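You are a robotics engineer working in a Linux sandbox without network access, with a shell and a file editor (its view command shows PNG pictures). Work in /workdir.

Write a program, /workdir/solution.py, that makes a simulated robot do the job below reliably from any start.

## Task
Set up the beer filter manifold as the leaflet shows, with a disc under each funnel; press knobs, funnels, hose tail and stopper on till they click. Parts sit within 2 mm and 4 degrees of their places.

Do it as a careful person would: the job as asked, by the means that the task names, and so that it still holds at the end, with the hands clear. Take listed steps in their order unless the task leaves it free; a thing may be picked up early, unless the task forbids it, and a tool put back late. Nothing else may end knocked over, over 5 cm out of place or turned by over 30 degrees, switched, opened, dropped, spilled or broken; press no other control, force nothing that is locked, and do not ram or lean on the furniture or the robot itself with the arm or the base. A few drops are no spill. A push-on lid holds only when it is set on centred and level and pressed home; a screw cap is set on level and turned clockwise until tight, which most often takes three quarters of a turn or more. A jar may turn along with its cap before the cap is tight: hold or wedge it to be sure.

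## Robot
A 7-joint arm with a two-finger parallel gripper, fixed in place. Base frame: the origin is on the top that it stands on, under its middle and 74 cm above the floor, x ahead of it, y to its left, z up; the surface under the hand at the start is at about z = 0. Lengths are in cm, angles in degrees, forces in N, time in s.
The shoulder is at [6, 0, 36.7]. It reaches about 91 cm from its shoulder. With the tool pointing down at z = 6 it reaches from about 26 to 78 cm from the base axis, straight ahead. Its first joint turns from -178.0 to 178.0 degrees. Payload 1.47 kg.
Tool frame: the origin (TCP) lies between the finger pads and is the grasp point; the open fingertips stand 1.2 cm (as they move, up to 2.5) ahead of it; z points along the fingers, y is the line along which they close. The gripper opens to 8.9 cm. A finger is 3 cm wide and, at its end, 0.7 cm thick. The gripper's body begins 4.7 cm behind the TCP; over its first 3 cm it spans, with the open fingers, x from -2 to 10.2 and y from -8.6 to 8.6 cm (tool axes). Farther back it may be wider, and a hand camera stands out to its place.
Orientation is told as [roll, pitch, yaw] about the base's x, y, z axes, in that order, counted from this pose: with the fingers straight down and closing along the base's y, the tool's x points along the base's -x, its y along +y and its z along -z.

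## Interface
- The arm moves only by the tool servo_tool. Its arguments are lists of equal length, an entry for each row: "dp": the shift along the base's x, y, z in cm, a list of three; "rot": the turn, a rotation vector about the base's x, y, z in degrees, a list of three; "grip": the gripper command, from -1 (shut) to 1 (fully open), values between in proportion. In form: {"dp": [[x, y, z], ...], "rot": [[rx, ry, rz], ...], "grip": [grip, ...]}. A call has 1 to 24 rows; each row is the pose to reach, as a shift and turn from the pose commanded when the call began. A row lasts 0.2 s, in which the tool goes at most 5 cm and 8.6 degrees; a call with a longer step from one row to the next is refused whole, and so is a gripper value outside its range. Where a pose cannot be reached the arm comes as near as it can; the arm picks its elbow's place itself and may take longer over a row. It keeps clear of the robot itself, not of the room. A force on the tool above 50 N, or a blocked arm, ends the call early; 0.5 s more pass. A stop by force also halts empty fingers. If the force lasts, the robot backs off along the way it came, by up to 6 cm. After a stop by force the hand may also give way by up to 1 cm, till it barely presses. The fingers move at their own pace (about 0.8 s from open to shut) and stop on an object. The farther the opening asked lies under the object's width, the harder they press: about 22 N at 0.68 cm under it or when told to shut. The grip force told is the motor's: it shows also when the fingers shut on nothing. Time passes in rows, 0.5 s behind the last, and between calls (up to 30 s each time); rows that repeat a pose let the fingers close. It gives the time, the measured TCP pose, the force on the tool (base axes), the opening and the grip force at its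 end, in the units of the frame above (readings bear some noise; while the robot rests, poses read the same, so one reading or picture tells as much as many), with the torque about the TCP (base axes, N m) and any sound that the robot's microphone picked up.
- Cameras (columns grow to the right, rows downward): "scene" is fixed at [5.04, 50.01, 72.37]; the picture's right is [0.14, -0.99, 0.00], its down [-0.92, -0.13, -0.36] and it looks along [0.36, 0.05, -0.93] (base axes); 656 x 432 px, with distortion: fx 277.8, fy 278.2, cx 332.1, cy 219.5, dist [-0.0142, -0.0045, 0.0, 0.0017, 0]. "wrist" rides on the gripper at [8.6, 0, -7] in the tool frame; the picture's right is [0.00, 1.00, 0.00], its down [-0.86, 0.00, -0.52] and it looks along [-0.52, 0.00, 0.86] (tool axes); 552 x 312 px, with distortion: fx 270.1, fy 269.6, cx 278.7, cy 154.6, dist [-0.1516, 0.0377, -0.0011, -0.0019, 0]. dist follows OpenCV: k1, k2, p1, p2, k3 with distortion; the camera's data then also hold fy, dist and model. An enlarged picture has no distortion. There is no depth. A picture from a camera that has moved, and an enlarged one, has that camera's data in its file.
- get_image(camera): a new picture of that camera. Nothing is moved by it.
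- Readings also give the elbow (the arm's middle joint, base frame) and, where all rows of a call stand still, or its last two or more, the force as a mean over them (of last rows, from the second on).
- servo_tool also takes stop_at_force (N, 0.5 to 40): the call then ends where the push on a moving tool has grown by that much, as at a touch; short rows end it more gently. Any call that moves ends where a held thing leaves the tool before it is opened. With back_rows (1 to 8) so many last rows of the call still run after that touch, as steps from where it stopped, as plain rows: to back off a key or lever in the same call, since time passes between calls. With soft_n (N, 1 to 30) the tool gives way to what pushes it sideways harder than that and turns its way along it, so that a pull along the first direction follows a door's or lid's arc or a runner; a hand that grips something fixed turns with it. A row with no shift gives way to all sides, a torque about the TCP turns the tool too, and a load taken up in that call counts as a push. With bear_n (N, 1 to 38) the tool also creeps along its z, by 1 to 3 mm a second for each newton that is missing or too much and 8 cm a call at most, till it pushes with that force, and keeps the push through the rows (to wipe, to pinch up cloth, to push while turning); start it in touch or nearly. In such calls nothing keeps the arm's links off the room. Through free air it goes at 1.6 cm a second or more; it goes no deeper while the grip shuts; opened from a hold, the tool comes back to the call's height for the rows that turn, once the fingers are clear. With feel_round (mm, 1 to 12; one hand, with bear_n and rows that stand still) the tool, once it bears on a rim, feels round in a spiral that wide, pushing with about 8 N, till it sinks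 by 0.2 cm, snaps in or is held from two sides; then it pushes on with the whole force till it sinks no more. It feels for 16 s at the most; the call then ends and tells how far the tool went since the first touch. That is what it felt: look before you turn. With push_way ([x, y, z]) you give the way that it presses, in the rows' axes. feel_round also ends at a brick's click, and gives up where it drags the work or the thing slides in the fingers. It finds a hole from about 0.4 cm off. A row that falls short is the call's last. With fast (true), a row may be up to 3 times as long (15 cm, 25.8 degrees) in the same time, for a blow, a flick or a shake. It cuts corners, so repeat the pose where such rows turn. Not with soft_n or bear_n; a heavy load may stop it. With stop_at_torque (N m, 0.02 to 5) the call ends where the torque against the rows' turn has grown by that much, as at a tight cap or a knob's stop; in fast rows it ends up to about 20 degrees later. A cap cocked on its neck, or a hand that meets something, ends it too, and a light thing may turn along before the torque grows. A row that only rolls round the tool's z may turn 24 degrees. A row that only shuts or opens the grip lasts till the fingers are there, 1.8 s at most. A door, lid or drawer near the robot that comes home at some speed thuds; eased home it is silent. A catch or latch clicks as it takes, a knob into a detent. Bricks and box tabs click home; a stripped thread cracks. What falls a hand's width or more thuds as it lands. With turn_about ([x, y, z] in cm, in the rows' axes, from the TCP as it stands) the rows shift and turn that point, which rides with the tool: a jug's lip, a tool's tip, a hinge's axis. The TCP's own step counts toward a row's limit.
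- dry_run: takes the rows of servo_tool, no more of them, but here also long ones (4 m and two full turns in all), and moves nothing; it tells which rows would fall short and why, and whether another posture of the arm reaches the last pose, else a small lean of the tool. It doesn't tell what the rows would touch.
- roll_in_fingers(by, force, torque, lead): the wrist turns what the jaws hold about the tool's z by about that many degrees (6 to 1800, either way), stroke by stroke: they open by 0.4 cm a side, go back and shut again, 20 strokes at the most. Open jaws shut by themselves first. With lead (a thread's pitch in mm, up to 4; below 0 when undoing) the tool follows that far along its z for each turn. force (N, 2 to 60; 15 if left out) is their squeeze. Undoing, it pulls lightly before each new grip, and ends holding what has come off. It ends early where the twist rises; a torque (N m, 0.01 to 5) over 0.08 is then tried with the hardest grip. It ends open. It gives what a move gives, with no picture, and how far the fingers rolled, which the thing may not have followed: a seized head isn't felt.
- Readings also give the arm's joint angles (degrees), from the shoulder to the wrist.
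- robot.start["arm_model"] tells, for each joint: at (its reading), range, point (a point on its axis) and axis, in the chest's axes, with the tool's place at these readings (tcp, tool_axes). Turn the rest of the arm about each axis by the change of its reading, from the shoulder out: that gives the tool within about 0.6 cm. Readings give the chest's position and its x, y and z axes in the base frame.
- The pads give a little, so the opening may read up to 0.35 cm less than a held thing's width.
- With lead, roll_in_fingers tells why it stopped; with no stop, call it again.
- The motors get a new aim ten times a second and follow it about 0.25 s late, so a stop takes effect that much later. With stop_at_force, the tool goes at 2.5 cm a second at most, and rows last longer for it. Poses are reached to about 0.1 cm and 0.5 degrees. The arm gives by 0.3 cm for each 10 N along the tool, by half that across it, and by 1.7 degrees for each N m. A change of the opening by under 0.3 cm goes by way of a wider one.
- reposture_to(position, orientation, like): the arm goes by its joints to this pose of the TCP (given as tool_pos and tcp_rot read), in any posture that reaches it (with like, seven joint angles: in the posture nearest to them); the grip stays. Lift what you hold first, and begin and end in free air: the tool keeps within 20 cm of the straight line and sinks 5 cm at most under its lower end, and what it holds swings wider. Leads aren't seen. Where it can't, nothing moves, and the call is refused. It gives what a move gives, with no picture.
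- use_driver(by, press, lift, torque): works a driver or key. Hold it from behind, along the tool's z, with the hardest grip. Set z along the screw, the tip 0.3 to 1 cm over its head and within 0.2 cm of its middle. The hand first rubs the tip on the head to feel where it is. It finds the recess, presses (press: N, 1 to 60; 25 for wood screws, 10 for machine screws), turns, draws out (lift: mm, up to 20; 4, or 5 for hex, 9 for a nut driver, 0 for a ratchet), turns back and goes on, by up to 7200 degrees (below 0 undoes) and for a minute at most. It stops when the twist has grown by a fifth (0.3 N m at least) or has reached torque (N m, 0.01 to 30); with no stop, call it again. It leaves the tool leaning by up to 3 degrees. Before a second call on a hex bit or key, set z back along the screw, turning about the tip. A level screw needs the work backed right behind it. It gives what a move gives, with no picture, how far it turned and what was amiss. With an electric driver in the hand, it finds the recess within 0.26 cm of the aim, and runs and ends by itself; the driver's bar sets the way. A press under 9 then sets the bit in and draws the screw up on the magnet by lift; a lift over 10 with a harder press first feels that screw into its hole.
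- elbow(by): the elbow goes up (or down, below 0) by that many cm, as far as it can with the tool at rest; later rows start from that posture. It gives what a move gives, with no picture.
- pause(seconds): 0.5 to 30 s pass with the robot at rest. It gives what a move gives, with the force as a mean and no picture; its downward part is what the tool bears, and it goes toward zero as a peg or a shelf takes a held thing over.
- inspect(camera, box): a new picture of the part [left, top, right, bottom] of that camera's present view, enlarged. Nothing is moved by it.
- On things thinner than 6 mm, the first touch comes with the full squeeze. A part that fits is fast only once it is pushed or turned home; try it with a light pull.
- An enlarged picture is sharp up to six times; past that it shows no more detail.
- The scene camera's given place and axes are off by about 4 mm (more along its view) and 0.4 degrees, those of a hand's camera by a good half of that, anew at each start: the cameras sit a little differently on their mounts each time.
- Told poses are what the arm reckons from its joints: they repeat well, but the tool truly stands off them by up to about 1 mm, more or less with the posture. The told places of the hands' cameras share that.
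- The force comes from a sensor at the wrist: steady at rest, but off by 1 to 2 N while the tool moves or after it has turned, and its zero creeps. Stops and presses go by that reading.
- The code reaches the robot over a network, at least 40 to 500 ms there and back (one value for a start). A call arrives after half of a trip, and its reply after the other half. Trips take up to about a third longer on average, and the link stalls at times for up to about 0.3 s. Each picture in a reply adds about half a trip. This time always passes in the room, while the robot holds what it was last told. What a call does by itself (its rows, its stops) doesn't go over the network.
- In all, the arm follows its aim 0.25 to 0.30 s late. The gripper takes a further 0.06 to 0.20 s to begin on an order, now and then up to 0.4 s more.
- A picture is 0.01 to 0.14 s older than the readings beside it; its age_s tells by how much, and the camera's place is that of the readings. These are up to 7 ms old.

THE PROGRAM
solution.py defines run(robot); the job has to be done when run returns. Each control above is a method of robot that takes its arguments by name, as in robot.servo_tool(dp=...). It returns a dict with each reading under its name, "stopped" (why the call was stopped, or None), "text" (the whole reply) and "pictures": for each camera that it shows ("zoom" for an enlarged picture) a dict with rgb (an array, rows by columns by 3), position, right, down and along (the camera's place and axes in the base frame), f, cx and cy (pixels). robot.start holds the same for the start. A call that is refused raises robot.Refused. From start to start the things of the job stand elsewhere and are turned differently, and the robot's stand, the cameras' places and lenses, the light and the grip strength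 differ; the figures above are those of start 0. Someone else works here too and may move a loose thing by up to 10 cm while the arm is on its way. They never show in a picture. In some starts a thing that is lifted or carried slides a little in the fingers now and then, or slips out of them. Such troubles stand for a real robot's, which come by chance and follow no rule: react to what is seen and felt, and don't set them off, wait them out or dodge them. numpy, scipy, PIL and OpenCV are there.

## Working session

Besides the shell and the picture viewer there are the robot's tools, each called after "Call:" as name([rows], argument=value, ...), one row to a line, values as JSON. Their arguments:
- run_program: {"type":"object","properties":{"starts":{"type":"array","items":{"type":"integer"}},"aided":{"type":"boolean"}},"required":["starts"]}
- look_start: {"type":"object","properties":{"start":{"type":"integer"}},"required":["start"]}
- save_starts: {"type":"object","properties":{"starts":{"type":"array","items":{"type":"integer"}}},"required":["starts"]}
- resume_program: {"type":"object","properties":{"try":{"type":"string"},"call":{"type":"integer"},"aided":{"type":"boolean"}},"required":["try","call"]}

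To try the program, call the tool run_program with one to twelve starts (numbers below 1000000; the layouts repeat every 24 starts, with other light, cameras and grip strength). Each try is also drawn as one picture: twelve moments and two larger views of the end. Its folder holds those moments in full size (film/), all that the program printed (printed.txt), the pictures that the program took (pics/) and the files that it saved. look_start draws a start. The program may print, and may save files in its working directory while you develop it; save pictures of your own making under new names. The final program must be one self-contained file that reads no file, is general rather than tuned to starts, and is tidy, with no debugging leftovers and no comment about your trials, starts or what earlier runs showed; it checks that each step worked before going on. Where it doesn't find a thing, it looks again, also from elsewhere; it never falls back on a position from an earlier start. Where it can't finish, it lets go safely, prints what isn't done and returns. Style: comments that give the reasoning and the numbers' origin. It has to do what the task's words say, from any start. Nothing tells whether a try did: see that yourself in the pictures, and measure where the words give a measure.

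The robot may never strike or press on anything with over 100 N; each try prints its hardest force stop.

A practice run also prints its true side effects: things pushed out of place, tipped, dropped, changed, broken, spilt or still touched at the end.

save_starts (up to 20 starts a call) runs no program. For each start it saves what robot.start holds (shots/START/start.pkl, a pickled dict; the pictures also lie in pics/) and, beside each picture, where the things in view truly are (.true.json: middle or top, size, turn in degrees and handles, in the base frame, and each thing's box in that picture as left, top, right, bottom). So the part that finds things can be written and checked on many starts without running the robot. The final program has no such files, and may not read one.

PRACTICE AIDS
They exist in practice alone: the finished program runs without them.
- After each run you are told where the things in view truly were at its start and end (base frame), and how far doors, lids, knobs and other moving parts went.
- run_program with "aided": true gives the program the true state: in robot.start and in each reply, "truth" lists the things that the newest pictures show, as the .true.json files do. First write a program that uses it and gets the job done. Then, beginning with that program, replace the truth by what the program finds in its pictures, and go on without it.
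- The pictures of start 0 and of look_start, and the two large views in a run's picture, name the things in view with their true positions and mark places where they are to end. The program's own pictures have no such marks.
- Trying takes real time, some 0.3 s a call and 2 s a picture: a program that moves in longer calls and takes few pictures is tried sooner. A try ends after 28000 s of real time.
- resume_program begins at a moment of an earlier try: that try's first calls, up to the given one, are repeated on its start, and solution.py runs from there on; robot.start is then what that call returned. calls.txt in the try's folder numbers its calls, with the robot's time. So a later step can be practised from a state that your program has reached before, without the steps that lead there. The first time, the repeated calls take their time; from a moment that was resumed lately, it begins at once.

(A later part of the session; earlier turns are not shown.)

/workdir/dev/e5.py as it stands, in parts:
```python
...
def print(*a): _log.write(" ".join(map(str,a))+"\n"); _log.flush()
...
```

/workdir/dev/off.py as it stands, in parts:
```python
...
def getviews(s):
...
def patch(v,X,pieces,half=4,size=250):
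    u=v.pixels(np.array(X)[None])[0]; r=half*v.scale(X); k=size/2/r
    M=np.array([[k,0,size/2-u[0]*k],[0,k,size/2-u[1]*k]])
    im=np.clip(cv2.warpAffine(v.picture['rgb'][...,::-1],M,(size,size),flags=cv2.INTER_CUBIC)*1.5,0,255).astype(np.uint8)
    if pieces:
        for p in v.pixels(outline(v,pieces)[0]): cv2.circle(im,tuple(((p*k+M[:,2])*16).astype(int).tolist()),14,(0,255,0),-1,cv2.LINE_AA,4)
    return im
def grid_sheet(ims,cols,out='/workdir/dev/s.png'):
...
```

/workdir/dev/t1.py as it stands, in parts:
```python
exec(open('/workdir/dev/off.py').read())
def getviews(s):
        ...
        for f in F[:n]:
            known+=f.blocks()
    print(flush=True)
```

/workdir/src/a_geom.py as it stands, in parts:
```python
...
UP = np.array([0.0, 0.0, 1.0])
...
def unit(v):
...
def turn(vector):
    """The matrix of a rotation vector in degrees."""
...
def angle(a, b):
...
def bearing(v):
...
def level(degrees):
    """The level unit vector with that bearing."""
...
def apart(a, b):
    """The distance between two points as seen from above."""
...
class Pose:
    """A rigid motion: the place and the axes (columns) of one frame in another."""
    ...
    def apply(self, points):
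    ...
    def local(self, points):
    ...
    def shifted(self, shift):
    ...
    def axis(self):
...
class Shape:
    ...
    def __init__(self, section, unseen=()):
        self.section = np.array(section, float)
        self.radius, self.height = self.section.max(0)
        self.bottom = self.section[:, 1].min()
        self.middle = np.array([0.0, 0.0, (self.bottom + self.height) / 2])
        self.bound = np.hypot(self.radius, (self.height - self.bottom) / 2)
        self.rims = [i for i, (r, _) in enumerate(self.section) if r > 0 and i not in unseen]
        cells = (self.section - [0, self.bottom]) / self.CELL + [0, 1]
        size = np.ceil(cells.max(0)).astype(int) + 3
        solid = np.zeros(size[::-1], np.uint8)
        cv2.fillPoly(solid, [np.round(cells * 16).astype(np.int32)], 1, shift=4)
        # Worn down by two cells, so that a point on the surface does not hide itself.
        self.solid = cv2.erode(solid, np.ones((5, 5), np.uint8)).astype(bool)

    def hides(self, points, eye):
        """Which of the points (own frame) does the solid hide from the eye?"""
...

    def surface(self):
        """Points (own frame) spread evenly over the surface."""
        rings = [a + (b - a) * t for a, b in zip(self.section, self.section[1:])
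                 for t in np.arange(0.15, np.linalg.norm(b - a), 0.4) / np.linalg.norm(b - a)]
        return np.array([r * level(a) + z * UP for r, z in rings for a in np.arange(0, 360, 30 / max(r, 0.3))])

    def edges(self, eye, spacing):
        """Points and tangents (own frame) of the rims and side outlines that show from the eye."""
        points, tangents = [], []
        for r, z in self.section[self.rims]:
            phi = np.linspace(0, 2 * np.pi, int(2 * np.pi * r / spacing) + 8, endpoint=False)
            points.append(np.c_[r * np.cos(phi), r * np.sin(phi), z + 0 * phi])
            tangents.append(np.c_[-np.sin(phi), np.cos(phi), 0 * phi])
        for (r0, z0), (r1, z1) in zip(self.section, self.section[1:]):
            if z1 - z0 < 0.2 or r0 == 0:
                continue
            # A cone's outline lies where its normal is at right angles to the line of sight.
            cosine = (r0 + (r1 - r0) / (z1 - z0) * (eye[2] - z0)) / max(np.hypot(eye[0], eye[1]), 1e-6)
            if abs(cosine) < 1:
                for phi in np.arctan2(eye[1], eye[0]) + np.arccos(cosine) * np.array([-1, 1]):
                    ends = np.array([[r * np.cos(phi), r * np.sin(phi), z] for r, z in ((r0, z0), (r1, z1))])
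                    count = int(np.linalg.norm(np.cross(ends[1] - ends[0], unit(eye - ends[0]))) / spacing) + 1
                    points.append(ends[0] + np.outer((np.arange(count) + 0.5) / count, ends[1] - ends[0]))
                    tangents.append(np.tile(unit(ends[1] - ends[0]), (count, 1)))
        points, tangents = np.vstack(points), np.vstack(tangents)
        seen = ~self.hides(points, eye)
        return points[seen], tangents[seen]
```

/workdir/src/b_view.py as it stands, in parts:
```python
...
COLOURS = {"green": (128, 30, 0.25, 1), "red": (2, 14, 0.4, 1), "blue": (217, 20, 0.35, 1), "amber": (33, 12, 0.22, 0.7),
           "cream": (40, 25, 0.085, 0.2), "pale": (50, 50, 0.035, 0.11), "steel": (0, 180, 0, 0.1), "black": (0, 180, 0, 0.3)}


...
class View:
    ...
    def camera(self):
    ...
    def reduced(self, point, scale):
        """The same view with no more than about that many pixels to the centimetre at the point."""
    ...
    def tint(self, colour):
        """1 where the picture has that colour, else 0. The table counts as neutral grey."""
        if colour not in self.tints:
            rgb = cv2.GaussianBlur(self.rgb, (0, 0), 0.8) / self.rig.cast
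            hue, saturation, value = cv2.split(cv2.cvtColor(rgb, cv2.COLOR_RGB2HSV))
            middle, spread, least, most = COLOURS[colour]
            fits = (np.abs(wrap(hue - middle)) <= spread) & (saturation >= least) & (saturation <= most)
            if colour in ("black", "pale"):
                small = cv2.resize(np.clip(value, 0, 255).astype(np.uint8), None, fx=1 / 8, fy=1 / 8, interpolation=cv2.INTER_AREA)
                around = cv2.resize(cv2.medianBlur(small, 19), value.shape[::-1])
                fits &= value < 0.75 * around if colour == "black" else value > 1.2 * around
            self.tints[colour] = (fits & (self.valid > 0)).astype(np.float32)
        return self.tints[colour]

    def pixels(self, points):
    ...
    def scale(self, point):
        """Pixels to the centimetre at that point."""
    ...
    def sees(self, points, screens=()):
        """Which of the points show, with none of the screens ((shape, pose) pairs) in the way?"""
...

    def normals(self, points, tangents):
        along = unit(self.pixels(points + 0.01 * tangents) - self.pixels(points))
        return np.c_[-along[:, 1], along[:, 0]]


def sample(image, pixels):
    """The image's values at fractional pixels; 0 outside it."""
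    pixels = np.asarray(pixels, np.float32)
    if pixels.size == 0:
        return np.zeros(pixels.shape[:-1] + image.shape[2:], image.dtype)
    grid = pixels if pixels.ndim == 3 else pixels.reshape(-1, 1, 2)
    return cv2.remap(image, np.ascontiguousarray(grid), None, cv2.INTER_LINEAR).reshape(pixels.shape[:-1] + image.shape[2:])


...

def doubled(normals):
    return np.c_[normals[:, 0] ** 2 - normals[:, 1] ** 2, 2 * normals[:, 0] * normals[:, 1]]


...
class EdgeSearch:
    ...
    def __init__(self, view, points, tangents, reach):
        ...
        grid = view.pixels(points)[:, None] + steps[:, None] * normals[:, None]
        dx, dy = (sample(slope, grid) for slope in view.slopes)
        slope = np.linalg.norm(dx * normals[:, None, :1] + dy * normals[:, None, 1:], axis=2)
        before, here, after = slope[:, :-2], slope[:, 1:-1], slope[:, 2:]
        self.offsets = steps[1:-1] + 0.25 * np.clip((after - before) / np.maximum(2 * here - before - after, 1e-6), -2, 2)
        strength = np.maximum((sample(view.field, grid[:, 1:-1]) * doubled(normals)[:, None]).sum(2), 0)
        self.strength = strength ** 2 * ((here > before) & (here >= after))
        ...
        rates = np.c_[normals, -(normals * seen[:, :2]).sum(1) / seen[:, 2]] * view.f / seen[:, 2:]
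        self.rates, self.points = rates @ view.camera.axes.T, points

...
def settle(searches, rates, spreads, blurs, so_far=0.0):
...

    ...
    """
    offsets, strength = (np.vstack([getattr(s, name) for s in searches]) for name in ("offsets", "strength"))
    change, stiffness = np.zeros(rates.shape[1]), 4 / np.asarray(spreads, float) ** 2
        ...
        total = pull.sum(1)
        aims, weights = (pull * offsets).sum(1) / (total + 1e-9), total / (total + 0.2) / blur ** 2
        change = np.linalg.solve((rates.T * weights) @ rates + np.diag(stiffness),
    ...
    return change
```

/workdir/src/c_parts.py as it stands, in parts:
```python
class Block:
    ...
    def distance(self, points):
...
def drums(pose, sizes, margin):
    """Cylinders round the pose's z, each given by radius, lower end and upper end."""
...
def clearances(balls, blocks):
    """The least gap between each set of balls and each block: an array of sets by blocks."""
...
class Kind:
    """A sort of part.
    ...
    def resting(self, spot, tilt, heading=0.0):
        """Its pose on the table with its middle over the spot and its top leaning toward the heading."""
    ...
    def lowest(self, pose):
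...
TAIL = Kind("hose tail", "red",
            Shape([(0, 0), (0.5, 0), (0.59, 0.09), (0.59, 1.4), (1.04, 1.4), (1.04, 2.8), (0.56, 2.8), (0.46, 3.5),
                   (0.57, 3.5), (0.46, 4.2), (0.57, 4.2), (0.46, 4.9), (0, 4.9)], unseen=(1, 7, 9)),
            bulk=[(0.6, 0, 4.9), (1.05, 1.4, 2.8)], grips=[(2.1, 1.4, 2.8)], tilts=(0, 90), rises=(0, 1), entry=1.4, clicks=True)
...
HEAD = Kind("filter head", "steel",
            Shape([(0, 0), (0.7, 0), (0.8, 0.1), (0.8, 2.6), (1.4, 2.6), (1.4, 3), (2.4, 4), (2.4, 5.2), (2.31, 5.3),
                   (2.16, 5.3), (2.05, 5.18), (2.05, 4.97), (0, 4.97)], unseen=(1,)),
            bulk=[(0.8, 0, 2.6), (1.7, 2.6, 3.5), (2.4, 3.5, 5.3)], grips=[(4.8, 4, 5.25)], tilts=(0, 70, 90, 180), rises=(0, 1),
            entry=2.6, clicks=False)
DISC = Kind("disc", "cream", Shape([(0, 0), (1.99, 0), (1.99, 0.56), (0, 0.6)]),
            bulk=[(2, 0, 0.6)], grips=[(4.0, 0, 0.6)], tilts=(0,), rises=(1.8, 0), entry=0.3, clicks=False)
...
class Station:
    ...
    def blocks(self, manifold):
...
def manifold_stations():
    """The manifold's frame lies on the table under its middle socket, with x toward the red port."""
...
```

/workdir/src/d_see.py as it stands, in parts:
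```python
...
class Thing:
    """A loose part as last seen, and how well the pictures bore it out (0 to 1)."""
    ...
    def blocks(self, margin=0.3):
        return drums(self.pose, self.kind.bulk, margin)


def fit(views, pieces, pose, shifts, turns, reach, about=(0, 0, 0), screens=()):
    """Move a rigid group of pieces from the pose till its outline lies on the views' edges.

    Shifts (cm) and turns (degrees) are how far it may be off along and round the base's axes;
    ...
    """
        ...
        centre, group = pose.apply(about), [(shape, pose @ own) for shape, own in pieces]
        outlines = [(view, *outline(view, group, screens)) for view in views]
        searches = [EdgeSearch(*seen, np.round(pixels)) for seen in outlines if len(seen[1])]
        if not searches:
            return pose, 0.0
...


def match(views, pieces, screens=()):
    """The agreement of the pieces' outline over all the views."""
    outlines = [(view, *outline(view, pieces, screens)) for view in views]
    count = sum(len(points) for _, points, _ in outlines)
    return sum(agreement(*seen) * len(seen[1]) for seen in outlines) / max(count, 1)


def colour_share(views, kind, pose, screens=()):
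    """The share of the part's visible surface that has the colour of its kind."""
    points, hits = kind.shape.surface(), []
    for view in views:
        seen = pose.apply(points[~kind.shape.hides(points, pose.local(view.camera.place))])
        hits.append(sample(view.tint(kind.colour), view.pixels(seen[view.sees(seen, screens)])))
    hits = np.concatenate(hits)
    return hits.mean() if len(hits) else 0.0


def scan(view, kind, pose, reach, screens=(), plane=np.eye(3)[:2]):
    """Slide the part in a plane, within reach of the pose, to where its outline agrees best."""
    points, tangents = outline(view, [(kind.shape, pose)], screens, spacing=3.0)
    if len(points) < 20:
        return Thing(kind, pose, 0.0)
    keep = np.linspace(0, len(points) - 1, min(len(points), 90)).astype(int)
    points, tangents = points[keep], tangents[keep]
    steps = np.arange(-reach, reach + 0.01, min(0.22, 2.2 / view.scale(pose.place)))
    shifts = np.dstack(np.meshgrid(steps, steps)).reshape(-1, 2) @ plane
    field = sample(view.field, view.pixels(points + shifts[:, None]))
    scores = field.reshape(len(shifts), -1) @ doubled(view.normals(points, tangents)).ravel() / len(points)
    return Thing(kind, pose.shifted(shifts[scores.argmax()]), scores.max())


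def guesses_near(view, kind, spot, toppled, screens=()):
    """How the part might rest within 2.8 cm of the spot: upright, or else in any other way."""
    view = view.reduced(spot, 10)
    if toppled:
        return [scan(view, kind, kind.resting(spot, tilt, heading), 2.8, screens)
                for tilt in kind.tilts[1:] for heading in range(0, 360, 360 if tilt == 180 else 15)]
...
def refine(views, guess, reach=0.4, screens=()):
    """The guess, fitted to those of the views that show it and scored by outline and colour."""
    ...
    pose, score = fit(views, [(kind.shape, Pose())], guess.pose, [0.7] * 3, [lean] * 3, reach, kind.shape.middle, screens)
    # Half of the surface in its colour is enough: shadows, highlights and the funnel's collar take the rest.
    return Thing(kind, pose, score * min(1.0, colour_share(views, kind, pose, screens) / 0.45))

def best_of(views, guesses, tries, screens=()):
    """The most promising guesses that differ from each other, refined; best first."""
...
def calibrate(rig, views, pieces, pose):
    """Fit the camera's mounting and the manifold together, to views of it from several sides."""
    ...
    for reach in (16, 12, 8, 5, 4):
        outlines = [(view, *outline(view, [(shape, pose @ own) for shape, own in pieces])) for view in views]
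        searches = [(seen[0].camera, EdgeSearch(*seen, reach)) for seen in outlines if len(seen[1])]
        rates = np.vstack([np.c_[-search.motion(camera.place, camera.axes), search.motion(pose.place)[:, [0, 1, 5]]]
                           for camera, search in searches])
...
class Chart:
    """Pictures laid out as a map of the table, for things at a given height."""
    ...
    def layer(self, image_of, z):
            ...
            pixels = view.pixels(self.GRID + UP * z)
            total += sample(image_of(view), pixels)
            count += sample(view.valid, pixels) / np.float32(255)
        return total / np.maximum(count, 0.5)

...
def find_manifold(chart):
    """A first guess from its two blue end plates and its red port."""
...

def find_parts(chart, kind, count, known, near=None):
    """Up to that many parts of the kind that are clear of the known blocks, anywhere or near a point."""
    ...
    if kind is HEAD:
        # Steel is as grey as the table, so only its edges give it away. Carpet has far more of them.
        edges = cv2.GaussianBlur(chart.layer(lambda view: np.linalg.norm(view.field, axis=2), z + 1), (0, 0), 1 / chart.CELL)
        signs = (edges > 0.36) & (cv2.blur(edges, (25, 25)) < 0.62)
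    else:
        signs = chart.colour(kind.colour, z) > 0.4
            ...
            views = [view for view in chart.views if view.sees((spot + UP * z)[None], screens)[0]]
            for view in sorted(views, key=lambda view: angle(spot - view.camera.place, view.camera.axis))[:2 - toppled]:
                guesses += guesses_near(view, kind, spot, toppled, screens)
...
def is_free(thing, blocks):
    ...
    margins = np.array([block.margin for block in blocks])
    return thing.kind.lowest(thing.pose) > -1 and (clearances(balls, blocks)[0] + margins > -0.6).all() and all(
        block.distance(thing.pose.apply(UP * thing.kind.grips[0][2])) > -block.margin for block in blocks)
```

View /workdir/dev/s.png

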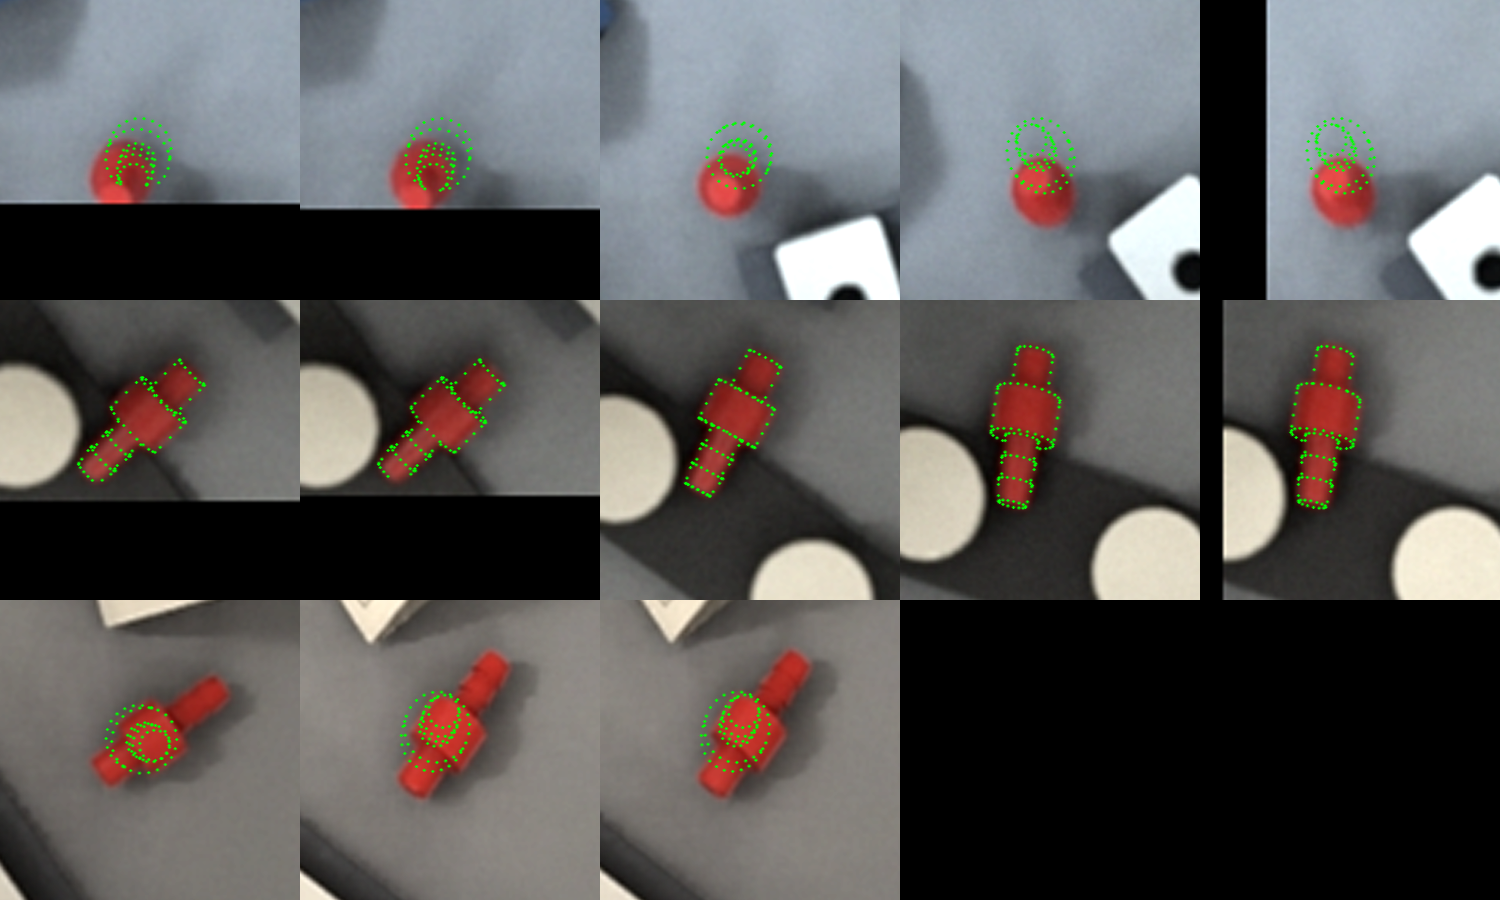

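```bash
cd /workdir; python - <<'E'
s=open('src/a_geom.py').read()
a=s.index('    def surface(self):'); 
s=s[:a]+'''    def edges(self, eye, spacing):
        """Points, tangents and weights (own frame) of the rims and side outlines that show from the eye."""
        sight = eye - self.middle
        # As the solid is round, eyes at about the same slant and distance share one result, turned about the axis.
        key = round(angle(sight, UP) / 1.5), round(10 * np.log(np.linalg.norm(sight))), round(4 * np.log(spacing))
        if key not in self.known:
            slant = np.radians(1.5 * key[0])
            self.known[key] = self.trace(self.middle + np.exp(key[1] / 10) * np.array([np.sin(slant), 0, np.cos(slant)]), np.exp(key[2] / 4))
        points, tangents, weights = self.known[key]
        axes = turn(UP * bearing(sight))
        return points @ axes.T, tangents @ axes.T, weights

    def trace(self, eye, spacing):
        points, tangents = [], []
        for r, z in self.section[self.rims]:
            phi = np.linspace(0, 2 * np.pi, int(2 * np.pi * r / spacing) + 8, endpoint=False)
            points.append(np.c_[r * np.cos(phi), r * np.sin(phi), z + 0 * phi])
            tangents.append(np.c_[-np.sin(phi), np.cos(phi), 0 * phi])
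        for (r0, z0), (r1, z1) in zip(self.section, self.section[1:]):
            if z1 - z0 < 0.2 or r0 == 0:
                continue
            # A cone's outline lies where its normal is at right angles to the line of sight.
            cosine = (r0 + (r1 - r0) / (z1 - z0) * (eye[2] - z0)) / max(eye[0], 1e-6)
            if abs(cosine) < 1:
                for phi in np.arccos(cosine) * np.array([-1, 1]):
                    ends = np.array([[r * np.cos(phi), r * np.sin(phi), z] for r, z in ((r0, z0), (r1, z1))])
                    count = int(np.linalg.norm(np.cross(ends[1] - ends[0], unit(eye - ends[0]))) / spacing) + 1
                    points.append(ends[0] + np.outer((np.arange(count) + 0.5) / count, ends[1] - ends[0]))
                    tangents.append(np.tile(unit(ends[1] - ends[0]), (count, 1)))
        points, tangents = np.vstack(points), np.vstack(tangents)
        seen = ~self.hides(points, eye)
        points, tangents = points[seen], tangents[seen]
        # An edge with the solid on both of its sides may not show at all, so it counts for less.
        ways = unit(points - eye)
        aside = 0.12 * unit(np.cross(tangents, ways))
        inner = self.hides(points + aside + 0.5 * ways, eye) | self.hides(points + aside + 2 * self.bound * ways, eye)
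        inner &= self.hides(points - aside + 0.5 * ways, eye) | self.hides(points - aside + 2 * self.bound * ways, eye)
        return points, tangents, np.where(inner, 0.25, 1.0)
'''
s=s.replace('''        inner = self.hides(points + aside + 0.5 * ways, eye) | self.hides(points + aside + 2 * self.bound * ways, eye)
        inner &= self.hides(points - aside + 0.5 * ways, eye) | self.hides(points - aside + 2 * self.bound * ways, eye)
''','''        behind = points + 2 * self.bound * ways
        inner = self.hides(behind + aside, eye) & self.hides(behind - aside, eye)
''').replace("aside = 0.12 *","aside = 0.15 *")
s=s.replace("        self.solid = cv2.erode(solid, np.ones((5, 5), np.uint8)).astype(bool)\n","        self.solid = cv2.erode(solid, np.ones((5, 5), np.uint8)).astype(bool)\n        self.known = {}\n")
open('src/a_geom.py','w').write(s)

s=open('src/b_view.py').read()
a=s.index('    def normals(self'); b=s.index('def sample(')
s=s[:a]+'''    def margin(self, point):
        """How far (pixels) the point lies inside the picture's border."""
        pixel = self.pixels(point)
        return min(*pixel, *(self.valid.shape[::-1] - pixel))


'''+s[b:]
a=s.index('def doubled('); b=s.index('        dx, dy = (sample(slope')
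s=s[:a]+'''class Outline:
    """The edges that a view should show of the pieces ((shape, pose) pairs), as a point every few pixels."""

    def __init__(self, view, pieces, screens=(), spacing=4.0):
        eye, found = view.camera.place, []
        for shape, pose in pieces:
            points, tangents, weights = np.zeros((0, 3)), np.zeros((0, 3)), np.zeros(0)
            if view.margin(pose.apply(shape.middle)) > -1.5 * shape.bound * view.scale(pose.place):
                points, tangents, weights = shape.edges(pose.local(eye), spacing / view.scale(pose.place))
            points, tangents = pose.apply(points), tangents @ pose.axes.T
            seen = view.sees(points, [other for other in [*pieces, *screens] if other[1] is not pose])
            found.append((points[seen], tangents[seen], weights[seen]))
        self.points, tangents, self.weights = (np.concatenate(column) for column in zip(*found))
        self.view, self.pixels = view, view.pixels(self.points)
        across_x, across_y = unit(view.pixels(self.points + 0.01 * tangents) - self.pixels).T[::-1] * [[-1], [1]]
        self.normals = np.c_[across_x, across_y]
        self.doubled = np.c_[across_x ** 2 - across_y ** 2, 2 * across_x * across_y]

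    def support(self):
        """The weighted sum of how well the picture's edges follow it: 1 a point if perfectly, 0 by chance."""
        return float((sample(self.view.field, self.pixels) * self.doubled).sum(1) @ self.weights)


class EdgeSearch:
    """The picture's edges within reach (pixels) of each point of an outline, measured along its normal."""

    def __init__(self, outline, reach):
        view, normals, seen = outline.view, outline.normals, outline.view.camera.local(outline.points)
        steps = np.arange(-reach, reach + 0.1, 0.5)
        grid = outline.pixels[:, None] + steps[:, None] * normals[:, None]
'''+s[b:]
s=s.replace("doubled(normals)[:, None]","outline.doubled[:, None]").replace("self.rates, self.points = rates @ view.camera.axes.T, points","self.rates, self.points, self.weights = rates @ view.camera.axes.T, outline.points, outline.weights")
s=s.replace('''offsets, strength = (np.vstack([getattr(s, name) for s in searches]) for name in ("offsets", "strength"))''','''offsets, strength, trust = (np.concatenate([getattr(s, name) for s in searches]) for name in ("offsets", "strength", "weights"))''')
s=s.replace("total / (total + 0.2) / blur ** 2","np.sqrt(trust) * total / (total + 0.2) / blur ** 2")
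s=s.replace("offsets, strength, trust = (np.concatenate([getattr(s, name) for s in searches]) for name in (\"offsets\", \"strength\", \"weights\"))","offsets, strength, trust = (np.concatenate([getattr(s, name) for s in searches]) for name in (\"offsets\", \"strength\", \"weights\"))")
s=s.replace("self.offsets = steps[1:-1] +","self.offsets = steps[1:-1] +")
open('src/b_view.py','w').write(s)

s=open('src/d_see.py').read()
s=s.replace('''        outlines = [(view, *outline(view, group, screens)) for view in views]
        searches = [EdgeSearch(*seen, np.round(pixels)) for seen in outlines if len(seen[1])]
''','''        outlines = [Outline(view, group, screens) for view in views]
        searches = [EdgeSearch(outline, np.round(pixels)) for outline in outlines if len(outline.points)]
''')
a=s.index('def match(views'); b=s.index('def guesses_near')
s=s[:a]+'''def match(views, pieces, screens=()):
    """How well the views' edges follow the pieces' outline: near 1 for a perfect match, near 0 by chance."""
    outlines = [Outline(view, pieces, screens) for view in views]
    return sum(outline.support() for outline in outlines) / max(sum(outline.weights.sum() for outline in outlines), 10)


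def colour_match(view, kind, pose):
    """1 if the part's colour fills its outline and ends there, down to 0 if it does neither."""
    circle = np.array([level(a) for a in range(0, 360, 15)])
    rings = np.array([view.pixels(pose.apply(r * circle + z * UP)) for r, z in kind.shape.section]).round().astype(np.int32)
    inside = np.zeros(view.valid.shape, np.uint8)
    for pair in zip(rings, rings[1:]):
        cv2.fillConvexPoly(inside, cv2.convexHull(np.vstack(pair)), 1)
    outside = cv2.distanceTransform(1 - inside, cv2.DIST_L2, 3) / view.scale(pose.place)
    share, spill = (view.tint(kind.colour)[mask].sum() / max((view.valid[mask] > 0).sum(), 1)
                    for mask in (inside > 0, (outside > 0.3) & (outside < 0.9)))
    # Shadows and highlights, and the funnel's bore and collar, take up to two thirds of the outline.
    return min(1.0, share / 0.33) * (1.0 if kind.colour in ("steel", "black") else max(1 - 2 * spill, 0))


def scan(view, kind, pose, reach, screens=(), plane=np.eye(3)[:2]):
    """Slide the part in a plane, within reach of the pose, to where its outline agrees best."""
    outline = Outline(view, [(kind.shape, pose)], screens, spacing=3.0)
    if len(outline.points) < 20:
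        return Thing(kind, pose, 0.0)
    total, middle = np.cumsum(outline.weights), kind.middle(pose)
    keep = np.searchsorted(total, np.linspace(0, total[-1], 70, endpoint=False))
    steps = np.arange(-reach, reach + 0.01, min(0.22, 2.2 / view.scale(middle)))
    shifts = np.dstack(np.meshgrid(steps, steps)).reshape(-1, 2) @ plane
    moves = (view.pixels(middle + shifts) - view.pixels(middle)).astype(np.float32)
    field = sample(view.field, outline.pixels[keep].astype(np.float32) + moves[:, None])
    scores = field.reshape(len(shifts), -1) @ outline.doubled[keep].ravel() / len(keep)
    return Thing(kind, pose.shifted(shifts[scores.argmax()]), scores.max())


'''+s[b:]
s=s.replace('''    # Half of the surface in its colour is enough: shadows, highlights and the funnel's collar take the rest.
    return Thing(kind, pose, score * min(1.0, colour_share(views, kind, pose, screens) / 0.45))''','''    return Thing(kind, pose, score * np.mean([colour_match(view, kind, pose) for view in views]))''')
s=s.replace('''        outlines = [(view, *outline(view, [(shape, pose @ own) for shape, own in pieces])) for view in views]
        searches = [(seen[0].camera, EdgeSearch(*seen, reach)) for seen in outlines if len(seen[1])]
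''','''        outlines = [Outline(view, [(shape, pose @ own) for shape, own in pieces]) for view in views]
        searches = [(outline.view.camera, EdgeSearch(outline, reach)) for outline in outlines if len(outline.points)]
''')
s=s.replace("key=lambda view: angle(spot - view.camera.place, view.camera.axis))[:2 - toppled]","key=lambda view: -view.margin(spot + UP * z))[:2 - toppled]")
s=s.replace('''        # Steel is as grey as the table, so only its edges give it away. Carpet has far more of them.
        edges = cv2.GaussianBlur(chart.layer(lambda view: np.linalg.norm(view.field, axis=2), z + 1), (0, 0), 1 / chart.CELL)
        signs = (edges > 0.36) & (cv2.blur(edges, (25, 25)) < 0.62)
''','''        # Steel is as grey as the table, so only its curved edges give it away. Carpet has far more of them.
        edges = chart.layer(lambda view: curved_edges(view), z + 1)
        signs = (edges > 0.27) & (cv2.blur(edges, (25, 25)) < 0.45)
''').replace("lambda view: curved_edges(view)","curved_edges")
s=s.replace('''def find_parts(''','''def curved_edges(view):
    """The density of edges, less those that run in one direction, over about a head's width."""
    blur = 1.5 * view.f / view.camera.place[2]
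    density = cv2.GaussianBlur(np.linalg.norm(view.field, axis=2), (0, 0), blur)
    return density - np.linalg.norm(cv2.GaussianBlur(view.field, (0, 0), blur), axis=2)


def find_parts(''')
s=s.replace('''    return thing.kind.lowest(thing.pose) > -1 and (clearances(balls, blocks)[0] + margins > -0.6).all() and all(
        block.distance(thing.pose.apply(UP * thing.kind.grips[0][2])) > -block.margin for block in blocks)
''','''    top = thing.pose.apply(UP * thing.kind.grips[0][2])
    return (-1 < thing.kind.lowest(thing.pose) and (clearances(balls, blocks)[0] + margins > -0.6).all()
            and all(block.distance(top) > -block.margin for block in blocks)
            and all(apart(block.pose.place, thing.middle) > 1.5 for block in blocks if block.is_round))
''')
open('src/d_see.py','w').write(s)
s=open('dev/off.py').read()
s=s.replace("v.pixels(outline(v,pieces)[0])","Outline(v,pieces).pixels")
open('dev/off.py','w').write(s)
E
export OMP_NUM_THREADS=1 OPENBLAS_NUM_THREADS=1; (python dev/t1.py 0 1 2 3 4 5 > dev/o1.txt 2>&1 &  python dev/t1.py 6 7 8 9 10 11 > dev/o2.txt 2>&1; wait); cat dev/o1.txt dev/o2.txt | grep -v leaf | sed 's/.*| disc/disc/' | cut -c1-220
```

```text
disc 0.99:0.2 0.99:0.1 0.99:0.1 2s | knob 0.87:0.2 0.87:0.3 0.86:0.1 1s | tail 0.77:[38. 11.  3.] 0s | head 0.84:0.1 0.79:0.2 0.74:0.1 6s | pper 0.87:[42. 23.  2.] 4s
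disc 0.94:0.1 0.90:0.1 0.88:0.2 2s | knob 0.91:0.2 0.87:0.2 0.87:0.1 1s | tail 0.85:[47. 12.  3.] 0s | head 0.88:0.1 0.83:0.2 0.79:0.3 6s | pper 0.92:[ 52. -15.   2.] 3s
disc 0.99:0.1 0.99:0.0 0.99:0.0 3s | knob 0.92:0.3 0.91:0.2 0.84:0.3 0s | tail 0.80:[41. -9.  3.] 0s | head 0.85:0.1 0.81:0.1 0.69:0.5 5s | pper 0.95:[ 50. -15.   2.] 3s
disc 0.99:0.3 0.99:0.3 0.99:0.3 2s | knob 0.90:0.3 0.85:0.1 0.84:0.1 0s | tail 0.77:[ 35. -68.   2.] 0s | head 0.77:0.4 0.70:[ 34. -59.   2.]t58 0.70:0.6 70s | pper 0.85:[ 49. -16.   2.] 3s
disc 0.89:0.1 0.71:0.1 0.65:0.1 2s | knob 0.89:0.1 0.87:0.2 0.86:0.3 0s | tail 0.80:[45.  3.  3.] 0s | head 0.77:0.1 0.72:0.2 0.61:0.0t70 78s | pper 0.86:[45. -3.  2.] 3s
disc 0.65:0.1 0.57:0.1 0.41:0.2 3s | knob 0.92:0.3 0.91:0.3 0.90:0.3 0s | tail 0.80:[47. -3.  3.] 0s | head 0.86:0.1 0.84:0.6 0.82:0.1 5s | pper 0.91:[ 39. -40.   2.] 3s
disc 0.84:0.2 0.61:0.1 0.48:0.0 3s | knob 0.91:0.2 0.90:0.2 0.84:0.2 1s | tail  1s | head 0.82:0.3 0.82:0.1 0.78:0.2 6s | pper 0.90:[42. -3.  2.] 3s
disc 0.61:0.3 3s | knob 0.92:0.2 0.91:0.3 0.90:0.2 0s | tail  1s | head 0.87:0.2 0.86:0.4 0.84:0.5 6s | pper 0.92:[45.  4.  2.] 3s
disc 0.99:0.2 0.98:0.2 0.91:0.2 2s | knob 0.92:0.3 0.91:0.3 0.91:0.2 0s | tail 0.81:[ 29. -17.   3.] 0s | head 0.83:0.2 0.79:0.3 0.75:0.2 5s | pper 0.88:[ 52. -26.   2.] 3s
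disc 0.97:0.2 0.93:0.2 0.92:0.2 3s | knob 0.91:0.2 0.90:0.2 0.89:0.3 0s | tail 0.83:[44. 11.  3.] 0s | head 0.83:0.2 0.83:0.3 0.82:0.3 6s | pper 0.90:[48. -5.  2.] 3s
disc 1.00:0.1 1.00:0.2 0.99:0.1 2s | knob 0.92:0.6 0.92:0.5 0.87:0.4 0s | tail 0.90:[ 48. -14.   3.] 0s | head 0.88:0.2 0.86:0.2 0.82:0.1 5s | pper 0.92:[ 22. -47.   2.] 2s
disc 0.95:0.3 0.80:0.3 0.74:0.4 2s | knob 0.91:0.4 0.90:0.4 0.88:0.3 0s | tail 0.76:[ 40. -29.   3.] 0s | head 0.84:0.4 0.81:0.3 0.78:0.5 5s | pper 0.92:[42.  6.  2.] 3s
```

```bash
cd /workdir; python - <<'E'
s=open('src/b_view.py').read()
s=s.replace('''"cream": (40, 25, 0.085, 0.2), "pale"''','''"cream": (40, 25, 0.085, 0.2), "ivory": (40, 30, 0.07, 0.22), "pale"''')
s=s.replace('''"steel": (0, 180, 0, 0.1), "black"''','''\n           "steel": (0, 180, 0, 0.1), "black"''').replace("0.11), \n","0.11),\n")
s=s.replace('if colour in ("black", "pale"):','if colour in ("black", "ivory", "pale"):').replace("value > 1.2 * around","value > 1.15 * around")
open('src/b_view.py','w').write(s)
s=open('src/c_parts.py').read()
s=s.replace('Kind("disc", "cream"','Kind("disc", "ivory"')
open('src/c_parts.py','w').write(s)
s=open('src/d_see.py').read()
s=s.replace('''        return drums(self.pose, self.kind.bulk, margin)
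''','''        return drums(self.pose, self.kind.bulk, margin)

    def stand(self):
        """The pedestal that a raised disc must be on."""
        return drums(self.pose, [(1.6, -self.pose.place[2], 0)], 0.1) if self.kind is DISC and self.pose.place[2] > 1 else []
''')
s=s.replace("    circle = np.array([level(a)","    view, circle = view.reduced(pose.place, 10), np.array([level(a)")
open('src/d_see.py','w').write(s)
s=open('dev/t1.py').read()
s=s.replace("known+=f.blocks()","known+=f.blocks()+f.stand()")
open('dev/t1.py','w').write(s)
E
cat > dev/t3.py <<'E'
exec(open('/workdir/dev/off.py').read())
ims=[]
for s,X,K in ((3,[23.1,-41.5,1.9],HEAD),(6,[31.5,-29.5,1],TAIL),(7,[52.4,-12.5,1],TAIL)):
    rig,V=getviews(s); ch=Chart(V); M=find_manifold(ch); st=manifold_stations()
    pieces=[p for x in st for p in x.pieces(Pose())]
    M2,sc=fit(V,pieces,M,[1,1,.3],[.2,.2,2],0.8); M2.place[2]=0; M2=calibrate(rig,V,pieces,M2)
    X=np.array(X); vs=[v for v in V if v.sees(X[None])[0]]
    vs.sort(key=lambda view: -view.margin(X))
    G=guesses_near(vs[0],K,X*[1,1,0],False)+guesses_near(vs[0],K,X*[1,1,0],True)
    print(s,[(round(float(g.score),2),round(g.tilt)) for g in sorted(G,key=lambda g:-g.score)[:6]])
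    B=best_of(V,G,8); print([(round(float(g.score),2),round(g.tilt),g.middle.round(1).tolist()) for g in B[:4]],[round(float(colour_match(v,K,B[0].pose)),2) for v in vs],[round(match([v],[(K.shape,B[0].pose)]),2) for v in vs])
    ims+=([patch(v,X,[(K.shape,B[0].pose)],5,300) for v in vs]+[np.zeros((300,300,3),np.uint8)]*5)[:5]
    if K is HEAD:
        e=ch.layer(curved_edges,3.9); i=np.round((X[:2]-ch.GRID[0,0,:2])/.4).astype(int); print(e[i[0],i[1]],cv2.blur(e,(25,25))[i[0],i[1]])
        ims[-1]=cv2.resize(cv2.applyColorMap(np.clip(e*500,0,255).astype(np.uint8),2)[::-1,::-1],(300,300))
grid_sheet(ims,5)
E
python dev/t3.py 2>&1 | grep -v '^$' | cut -c1-250
```

```text
3 [(0.62, 0), (0.62, 0), (0.5, 90), (0.47, 90), (0.47, 90), (0.46, 180)]
[(0.47, 0, [25.4, -42.6, 1.9]), (0.46, 99, [22.5, -43.0, 2.5]), (0.45, 179, [25.6, -43.2, 2.5]), (0.42, 0, [25.5, -42.6, 3.5])] [1.0, 1.0, 1.0] [np.float64(0.62), np.float64(0.62), np.float64(0.24)]
0.80779505 0.45643488
6 [(0.48, 0), (0.48, 0), (0.31, 90), (0.3, 90), (0.26, 90), (0.25, 90)]
[(0.36, 87, [31.9, -28.5, 1.2]), (0.08, 87, [32.0, -28.8, 1.0]), (0.07, 92, [31.2, -27.6, 0.2]), (0.07, 0, [32.0, -28.7, 2.8])] [1.0, 0.98, 0.99, 0.98, 0.98] [np.float64(0.44), np.float64(0.27), np.float64(0.46), np.float64(0.32), np.float64(0.32)]
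7 [(0.47, 0), (0.47, 0), (0.36, 90), (0.3, 90), (0.3, 90), (0.29, 90)]
[(0.25, 0, [52.1, -11.9, 2.4]), (0.16, 97, [51.2, -13.1, 1.2]), (0.15, 0, [52.3, -11.8, 3.7]), (0.13, 94, [53.4, -11.4, 0.4])] [0.57, 0.49, 0.48] [np.float64(0.44), np.float64(0.52), np.float64(0.47)]
```

View /workdir/dev/s.png

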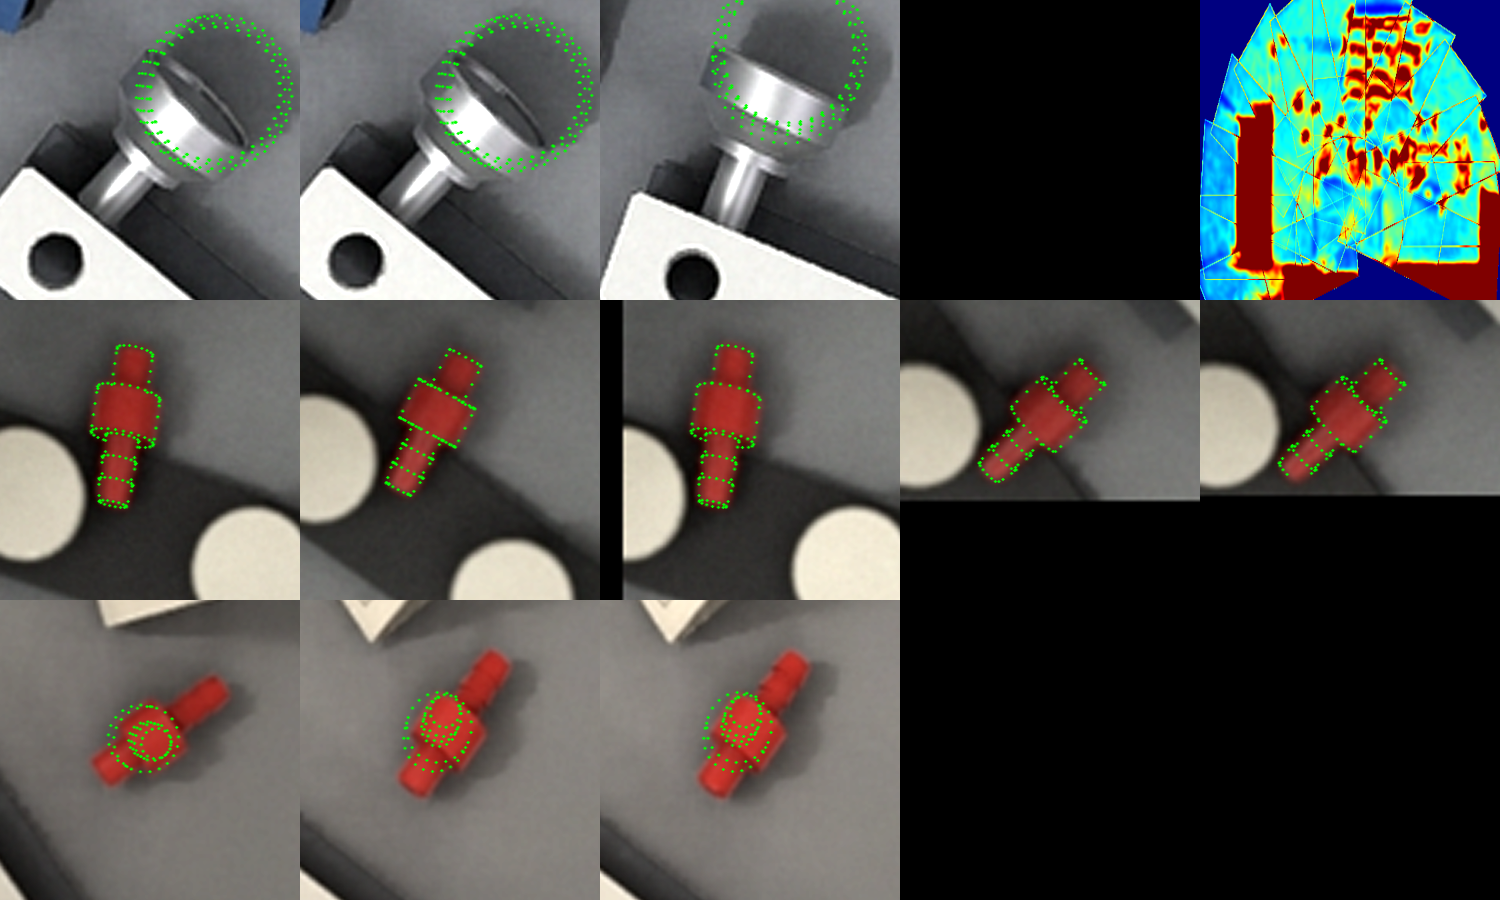

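```bash
cd /workdir; python - <<'E'
s=open('src/a_geom.py').read()
a=s.index("        points, tangents = [], []\n        for r, z in self.section[self.rims]"); b=s.index("        for (r0, z0), (r1, z1) in zip")
s=s[:a]+'''        points, tangents = [], []
        for r, z in self.section[self.rims]:
            # Spread evenly as the eye sees the rim, not as it is.
            phi = np.linspace(0, 2 * np.pi, 361)
            ring, along = np.c_[r * np.cos(phi), r * np.sin(phi), z + 0 * phi], np.c_[-np.sin(phi), np.cos(phi), 0 * phi]
            length = np.cumsum(np.linalg.norm(np.cross(along, unit(eye - ring)), axis=1)) * r * phi[1]
            chosen = np.searchsorted(length, np.arange(spacing / 2, length[-1], spacing))
            points.append(ring[chosen])
            tangents.append(along[chosen])
'''+s[b:]
open('src/a_geom.py','w').write(s)
s=open('src/d_see.py').read()
s=s.replace("signs = (edges > 0.27) & (cv2.blur(edges, (25, 25)) < 0.45)","signs = (edges > 0.16) & (cv2.erode(edges, np.ones((25, 25), np.uint8)) < 0.2)")
s=s.replace("Carpet has far more of them.","Carpet has them all over.")
s=s.replace('''    blur = 1.5 * view.f / view.camera.place[2]
    density = cv2.GaussianBlur(np.linalg.norm(view.field, axis=2), (0, 0), blur)
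    return density - np.linalg.norm(cv2.GaussianBlur(view.field, (0, 0), blur), axis=2)''','''    blur, strength = 1.5 * view.f / view.camera.place[2], np.linalg.norm(view.field, axis=2)
    clear = strength > 0.6
    return cv2.GaussianBlur(strength * clear, (0, 0), blur) - np.linalg.norm(cv2.GaussianBlur(view.field * clear[..., None], (0, 0), blur), axis=2)''')
s=s.replace("            total += sample(image_of(view), pixels)\n            count += sample(view.valid, pixels) / np.float32(255)\n","            shown = sample(view.valid, pixels) > 200\n            total += sample(image_of(view), pixels) * shown\n            count += shown\n")
open('src/d_see.py','w').write(s)
E
python dev/t3.py 2>&1 | grep -v '^$' | cut -c1-250
```

```text
3 [(0.62, 0), (0.62, 0), (0.54, 90), (0.46, 180), (0.43, 90), (0.43, 90)]
[(0.47, 100, [22.6, -43.0, 2.3]), (0.46, 0, [25.4, -42.6, 1.9]), (0.42, 179, [25.6, -43.2, 2.5]), (0.41, 93, [21.3, -40.4, 2.5])] [1.0, 1.0, 1.0] [np.float64(0.39), np.float64(0.36), np.float64(0.59)]
0.77983683 0.3509911
6 [(0.47, 0), (0.47, 0), (0.46, 90), (0.45, 90), (0.36, 90), (0.35, 90)]
[(0.57, 88, [31.9, -28.5, 1.2]), (0.39, 96, [32.6, -28.4, 1.1]), (0.18, 0, [32.3, -28.4, 1.3]), (0.17, 86, [32.0, -29.0, 1.1])] [1.0, 0.98, 0.99, 0.98, 0.99] [np.float64(0.63), np.float64(0.58), np.float64(0.69), np.float64(0.5), np.float64(0.49)]
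7 [(0.5, 0), (0.5, 0), (0.48, 90), (0.39, 90), (0.35, 90), (0.33, 90)]
[(0.59, 90, [52.9, -11.9, 1.2]), (0.43, 96, [52.3, -12.1, 1.2]), (0.27, 0, [52.5, -12.1, 1.8]), (0.19, 96, [51.2, -13.0, 1.1])] [1.0, 1.0, 1.0] [np.float64(0.54), np.float64(0.64), np.float64(0.58)]
```

```bash
cd /workdir; cat > dev/t4.py <<'E'
exec(open('/workdir/dev/off.py').read())
ims=[]
for s,X,K,tl in ((3,[23.1,-41.5,1.9],HEAD,75),(4,[27.3,-13.3,2.0],HEAD,70)):
    rig,V=getviews(s); ch=Chart(V); M=find_manifold(ch); st=manifold_stations()
    pieces=[p for x in st for p in x.pieces(Pose())]
    M2,sc=fit(V,pieces,M,[1,1,.3],[.2,.2,2],0.8); M2.place[2]=0; M2=calibrate(rig,V,pieces,M2)
    X=np.array(X); vs=[v for v in V if v.sees(X[None])[0]]
    vs.sort(key=lambda view: -view.margin(X))
    R=[]
    for h in range(-30,30,4):
        P=K.resting(X,tl,h); P=P.shifted(X-K.middle(P)); t=refine(V,Thing(K,P,0)); R.append(t)
    t=max(R,key=lambda t:t.score); print(t.score,t.middle.round(2),t.tilt,bearing(t.pose.axis),[round(match([v],[(K.shape,t.pose)]),2) for v in vs])
    for tilt in (70,80,90):
        print(tilt,[(h,round(float(g.score),2),round(apart(g.middle,t.middle),1)) for h in range(-30,31,15) for g in [scan(vs[0],K,K.resting(X+[1,1,0],tilt,h),2.8)]])
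    ims+=[patch(v,X,[(K.shape,t.pose)],5,400) for v in vs[::2][:2]]
    v=vs[0]; v.picture=dict(rgb=np.dstack([128+127*v.field[...,0],128+127*v.field[...,1],255*np.linalg.norm(v.field,axis=2)]).astype(np.uint8)//3*2)
    ims.append(patch(v,X,[],5,400))
grid_sheet(ims,3)
E
python dev/t4.py 2>&1 | sed 's/np.float64//g'| cut -c1-250
```

```text
0.6217301808279253 [ 22.81 -41.39   1.98] 75.6458364935464 -24.601923073394502 [(0.61), (0.59), (0.66)]
70 [(-30, 0.4, (0.4)), (-15, 0.46, (0.4)), (0, 0.34, (2.8)), (15, 0.25, (4.2)), (30, 0.28, (4.0))]
80 [(-30, 0.41, (0.2)), (-15, 0.39, (0.4)), (0, 0.38, (2.6)), (15, 0.26, (4.2)), (30, 0.31, (1.8))]
90 [(-30, 0.4, (0.1)), (-15, 0.4, (2.6)), (0, 0.3, (3.1)), (15, 0.2, (4.2)), (30, 0.3, (1.5))]
0.6856102863196528 [ 27.29 -13.28   2.05] 70.35599562592502 -9.842090714623174 [(0.67), (0.71)]
70 [(-30, 0.38, (0.7)), (-15, 0.62, (0.2)), (0, 0.45, (0.1)), (15, 0.33, (4.0)), (30, 0.22, (1.4))]
80 [(-30, 0.27, (0.2)), (-15, 0.38, (0.3)), (0, 0.27, (1.5)), (15, 0.26, (1.0)), (30, 0.18, (1.6))]
90 [(-30, 0.28, (0.5)), (-15, 0.32, (0.3)), (0, 0.32, (0.4)), (15, 0.25, (2.0)), (30, 0.17, (1.6))]
```

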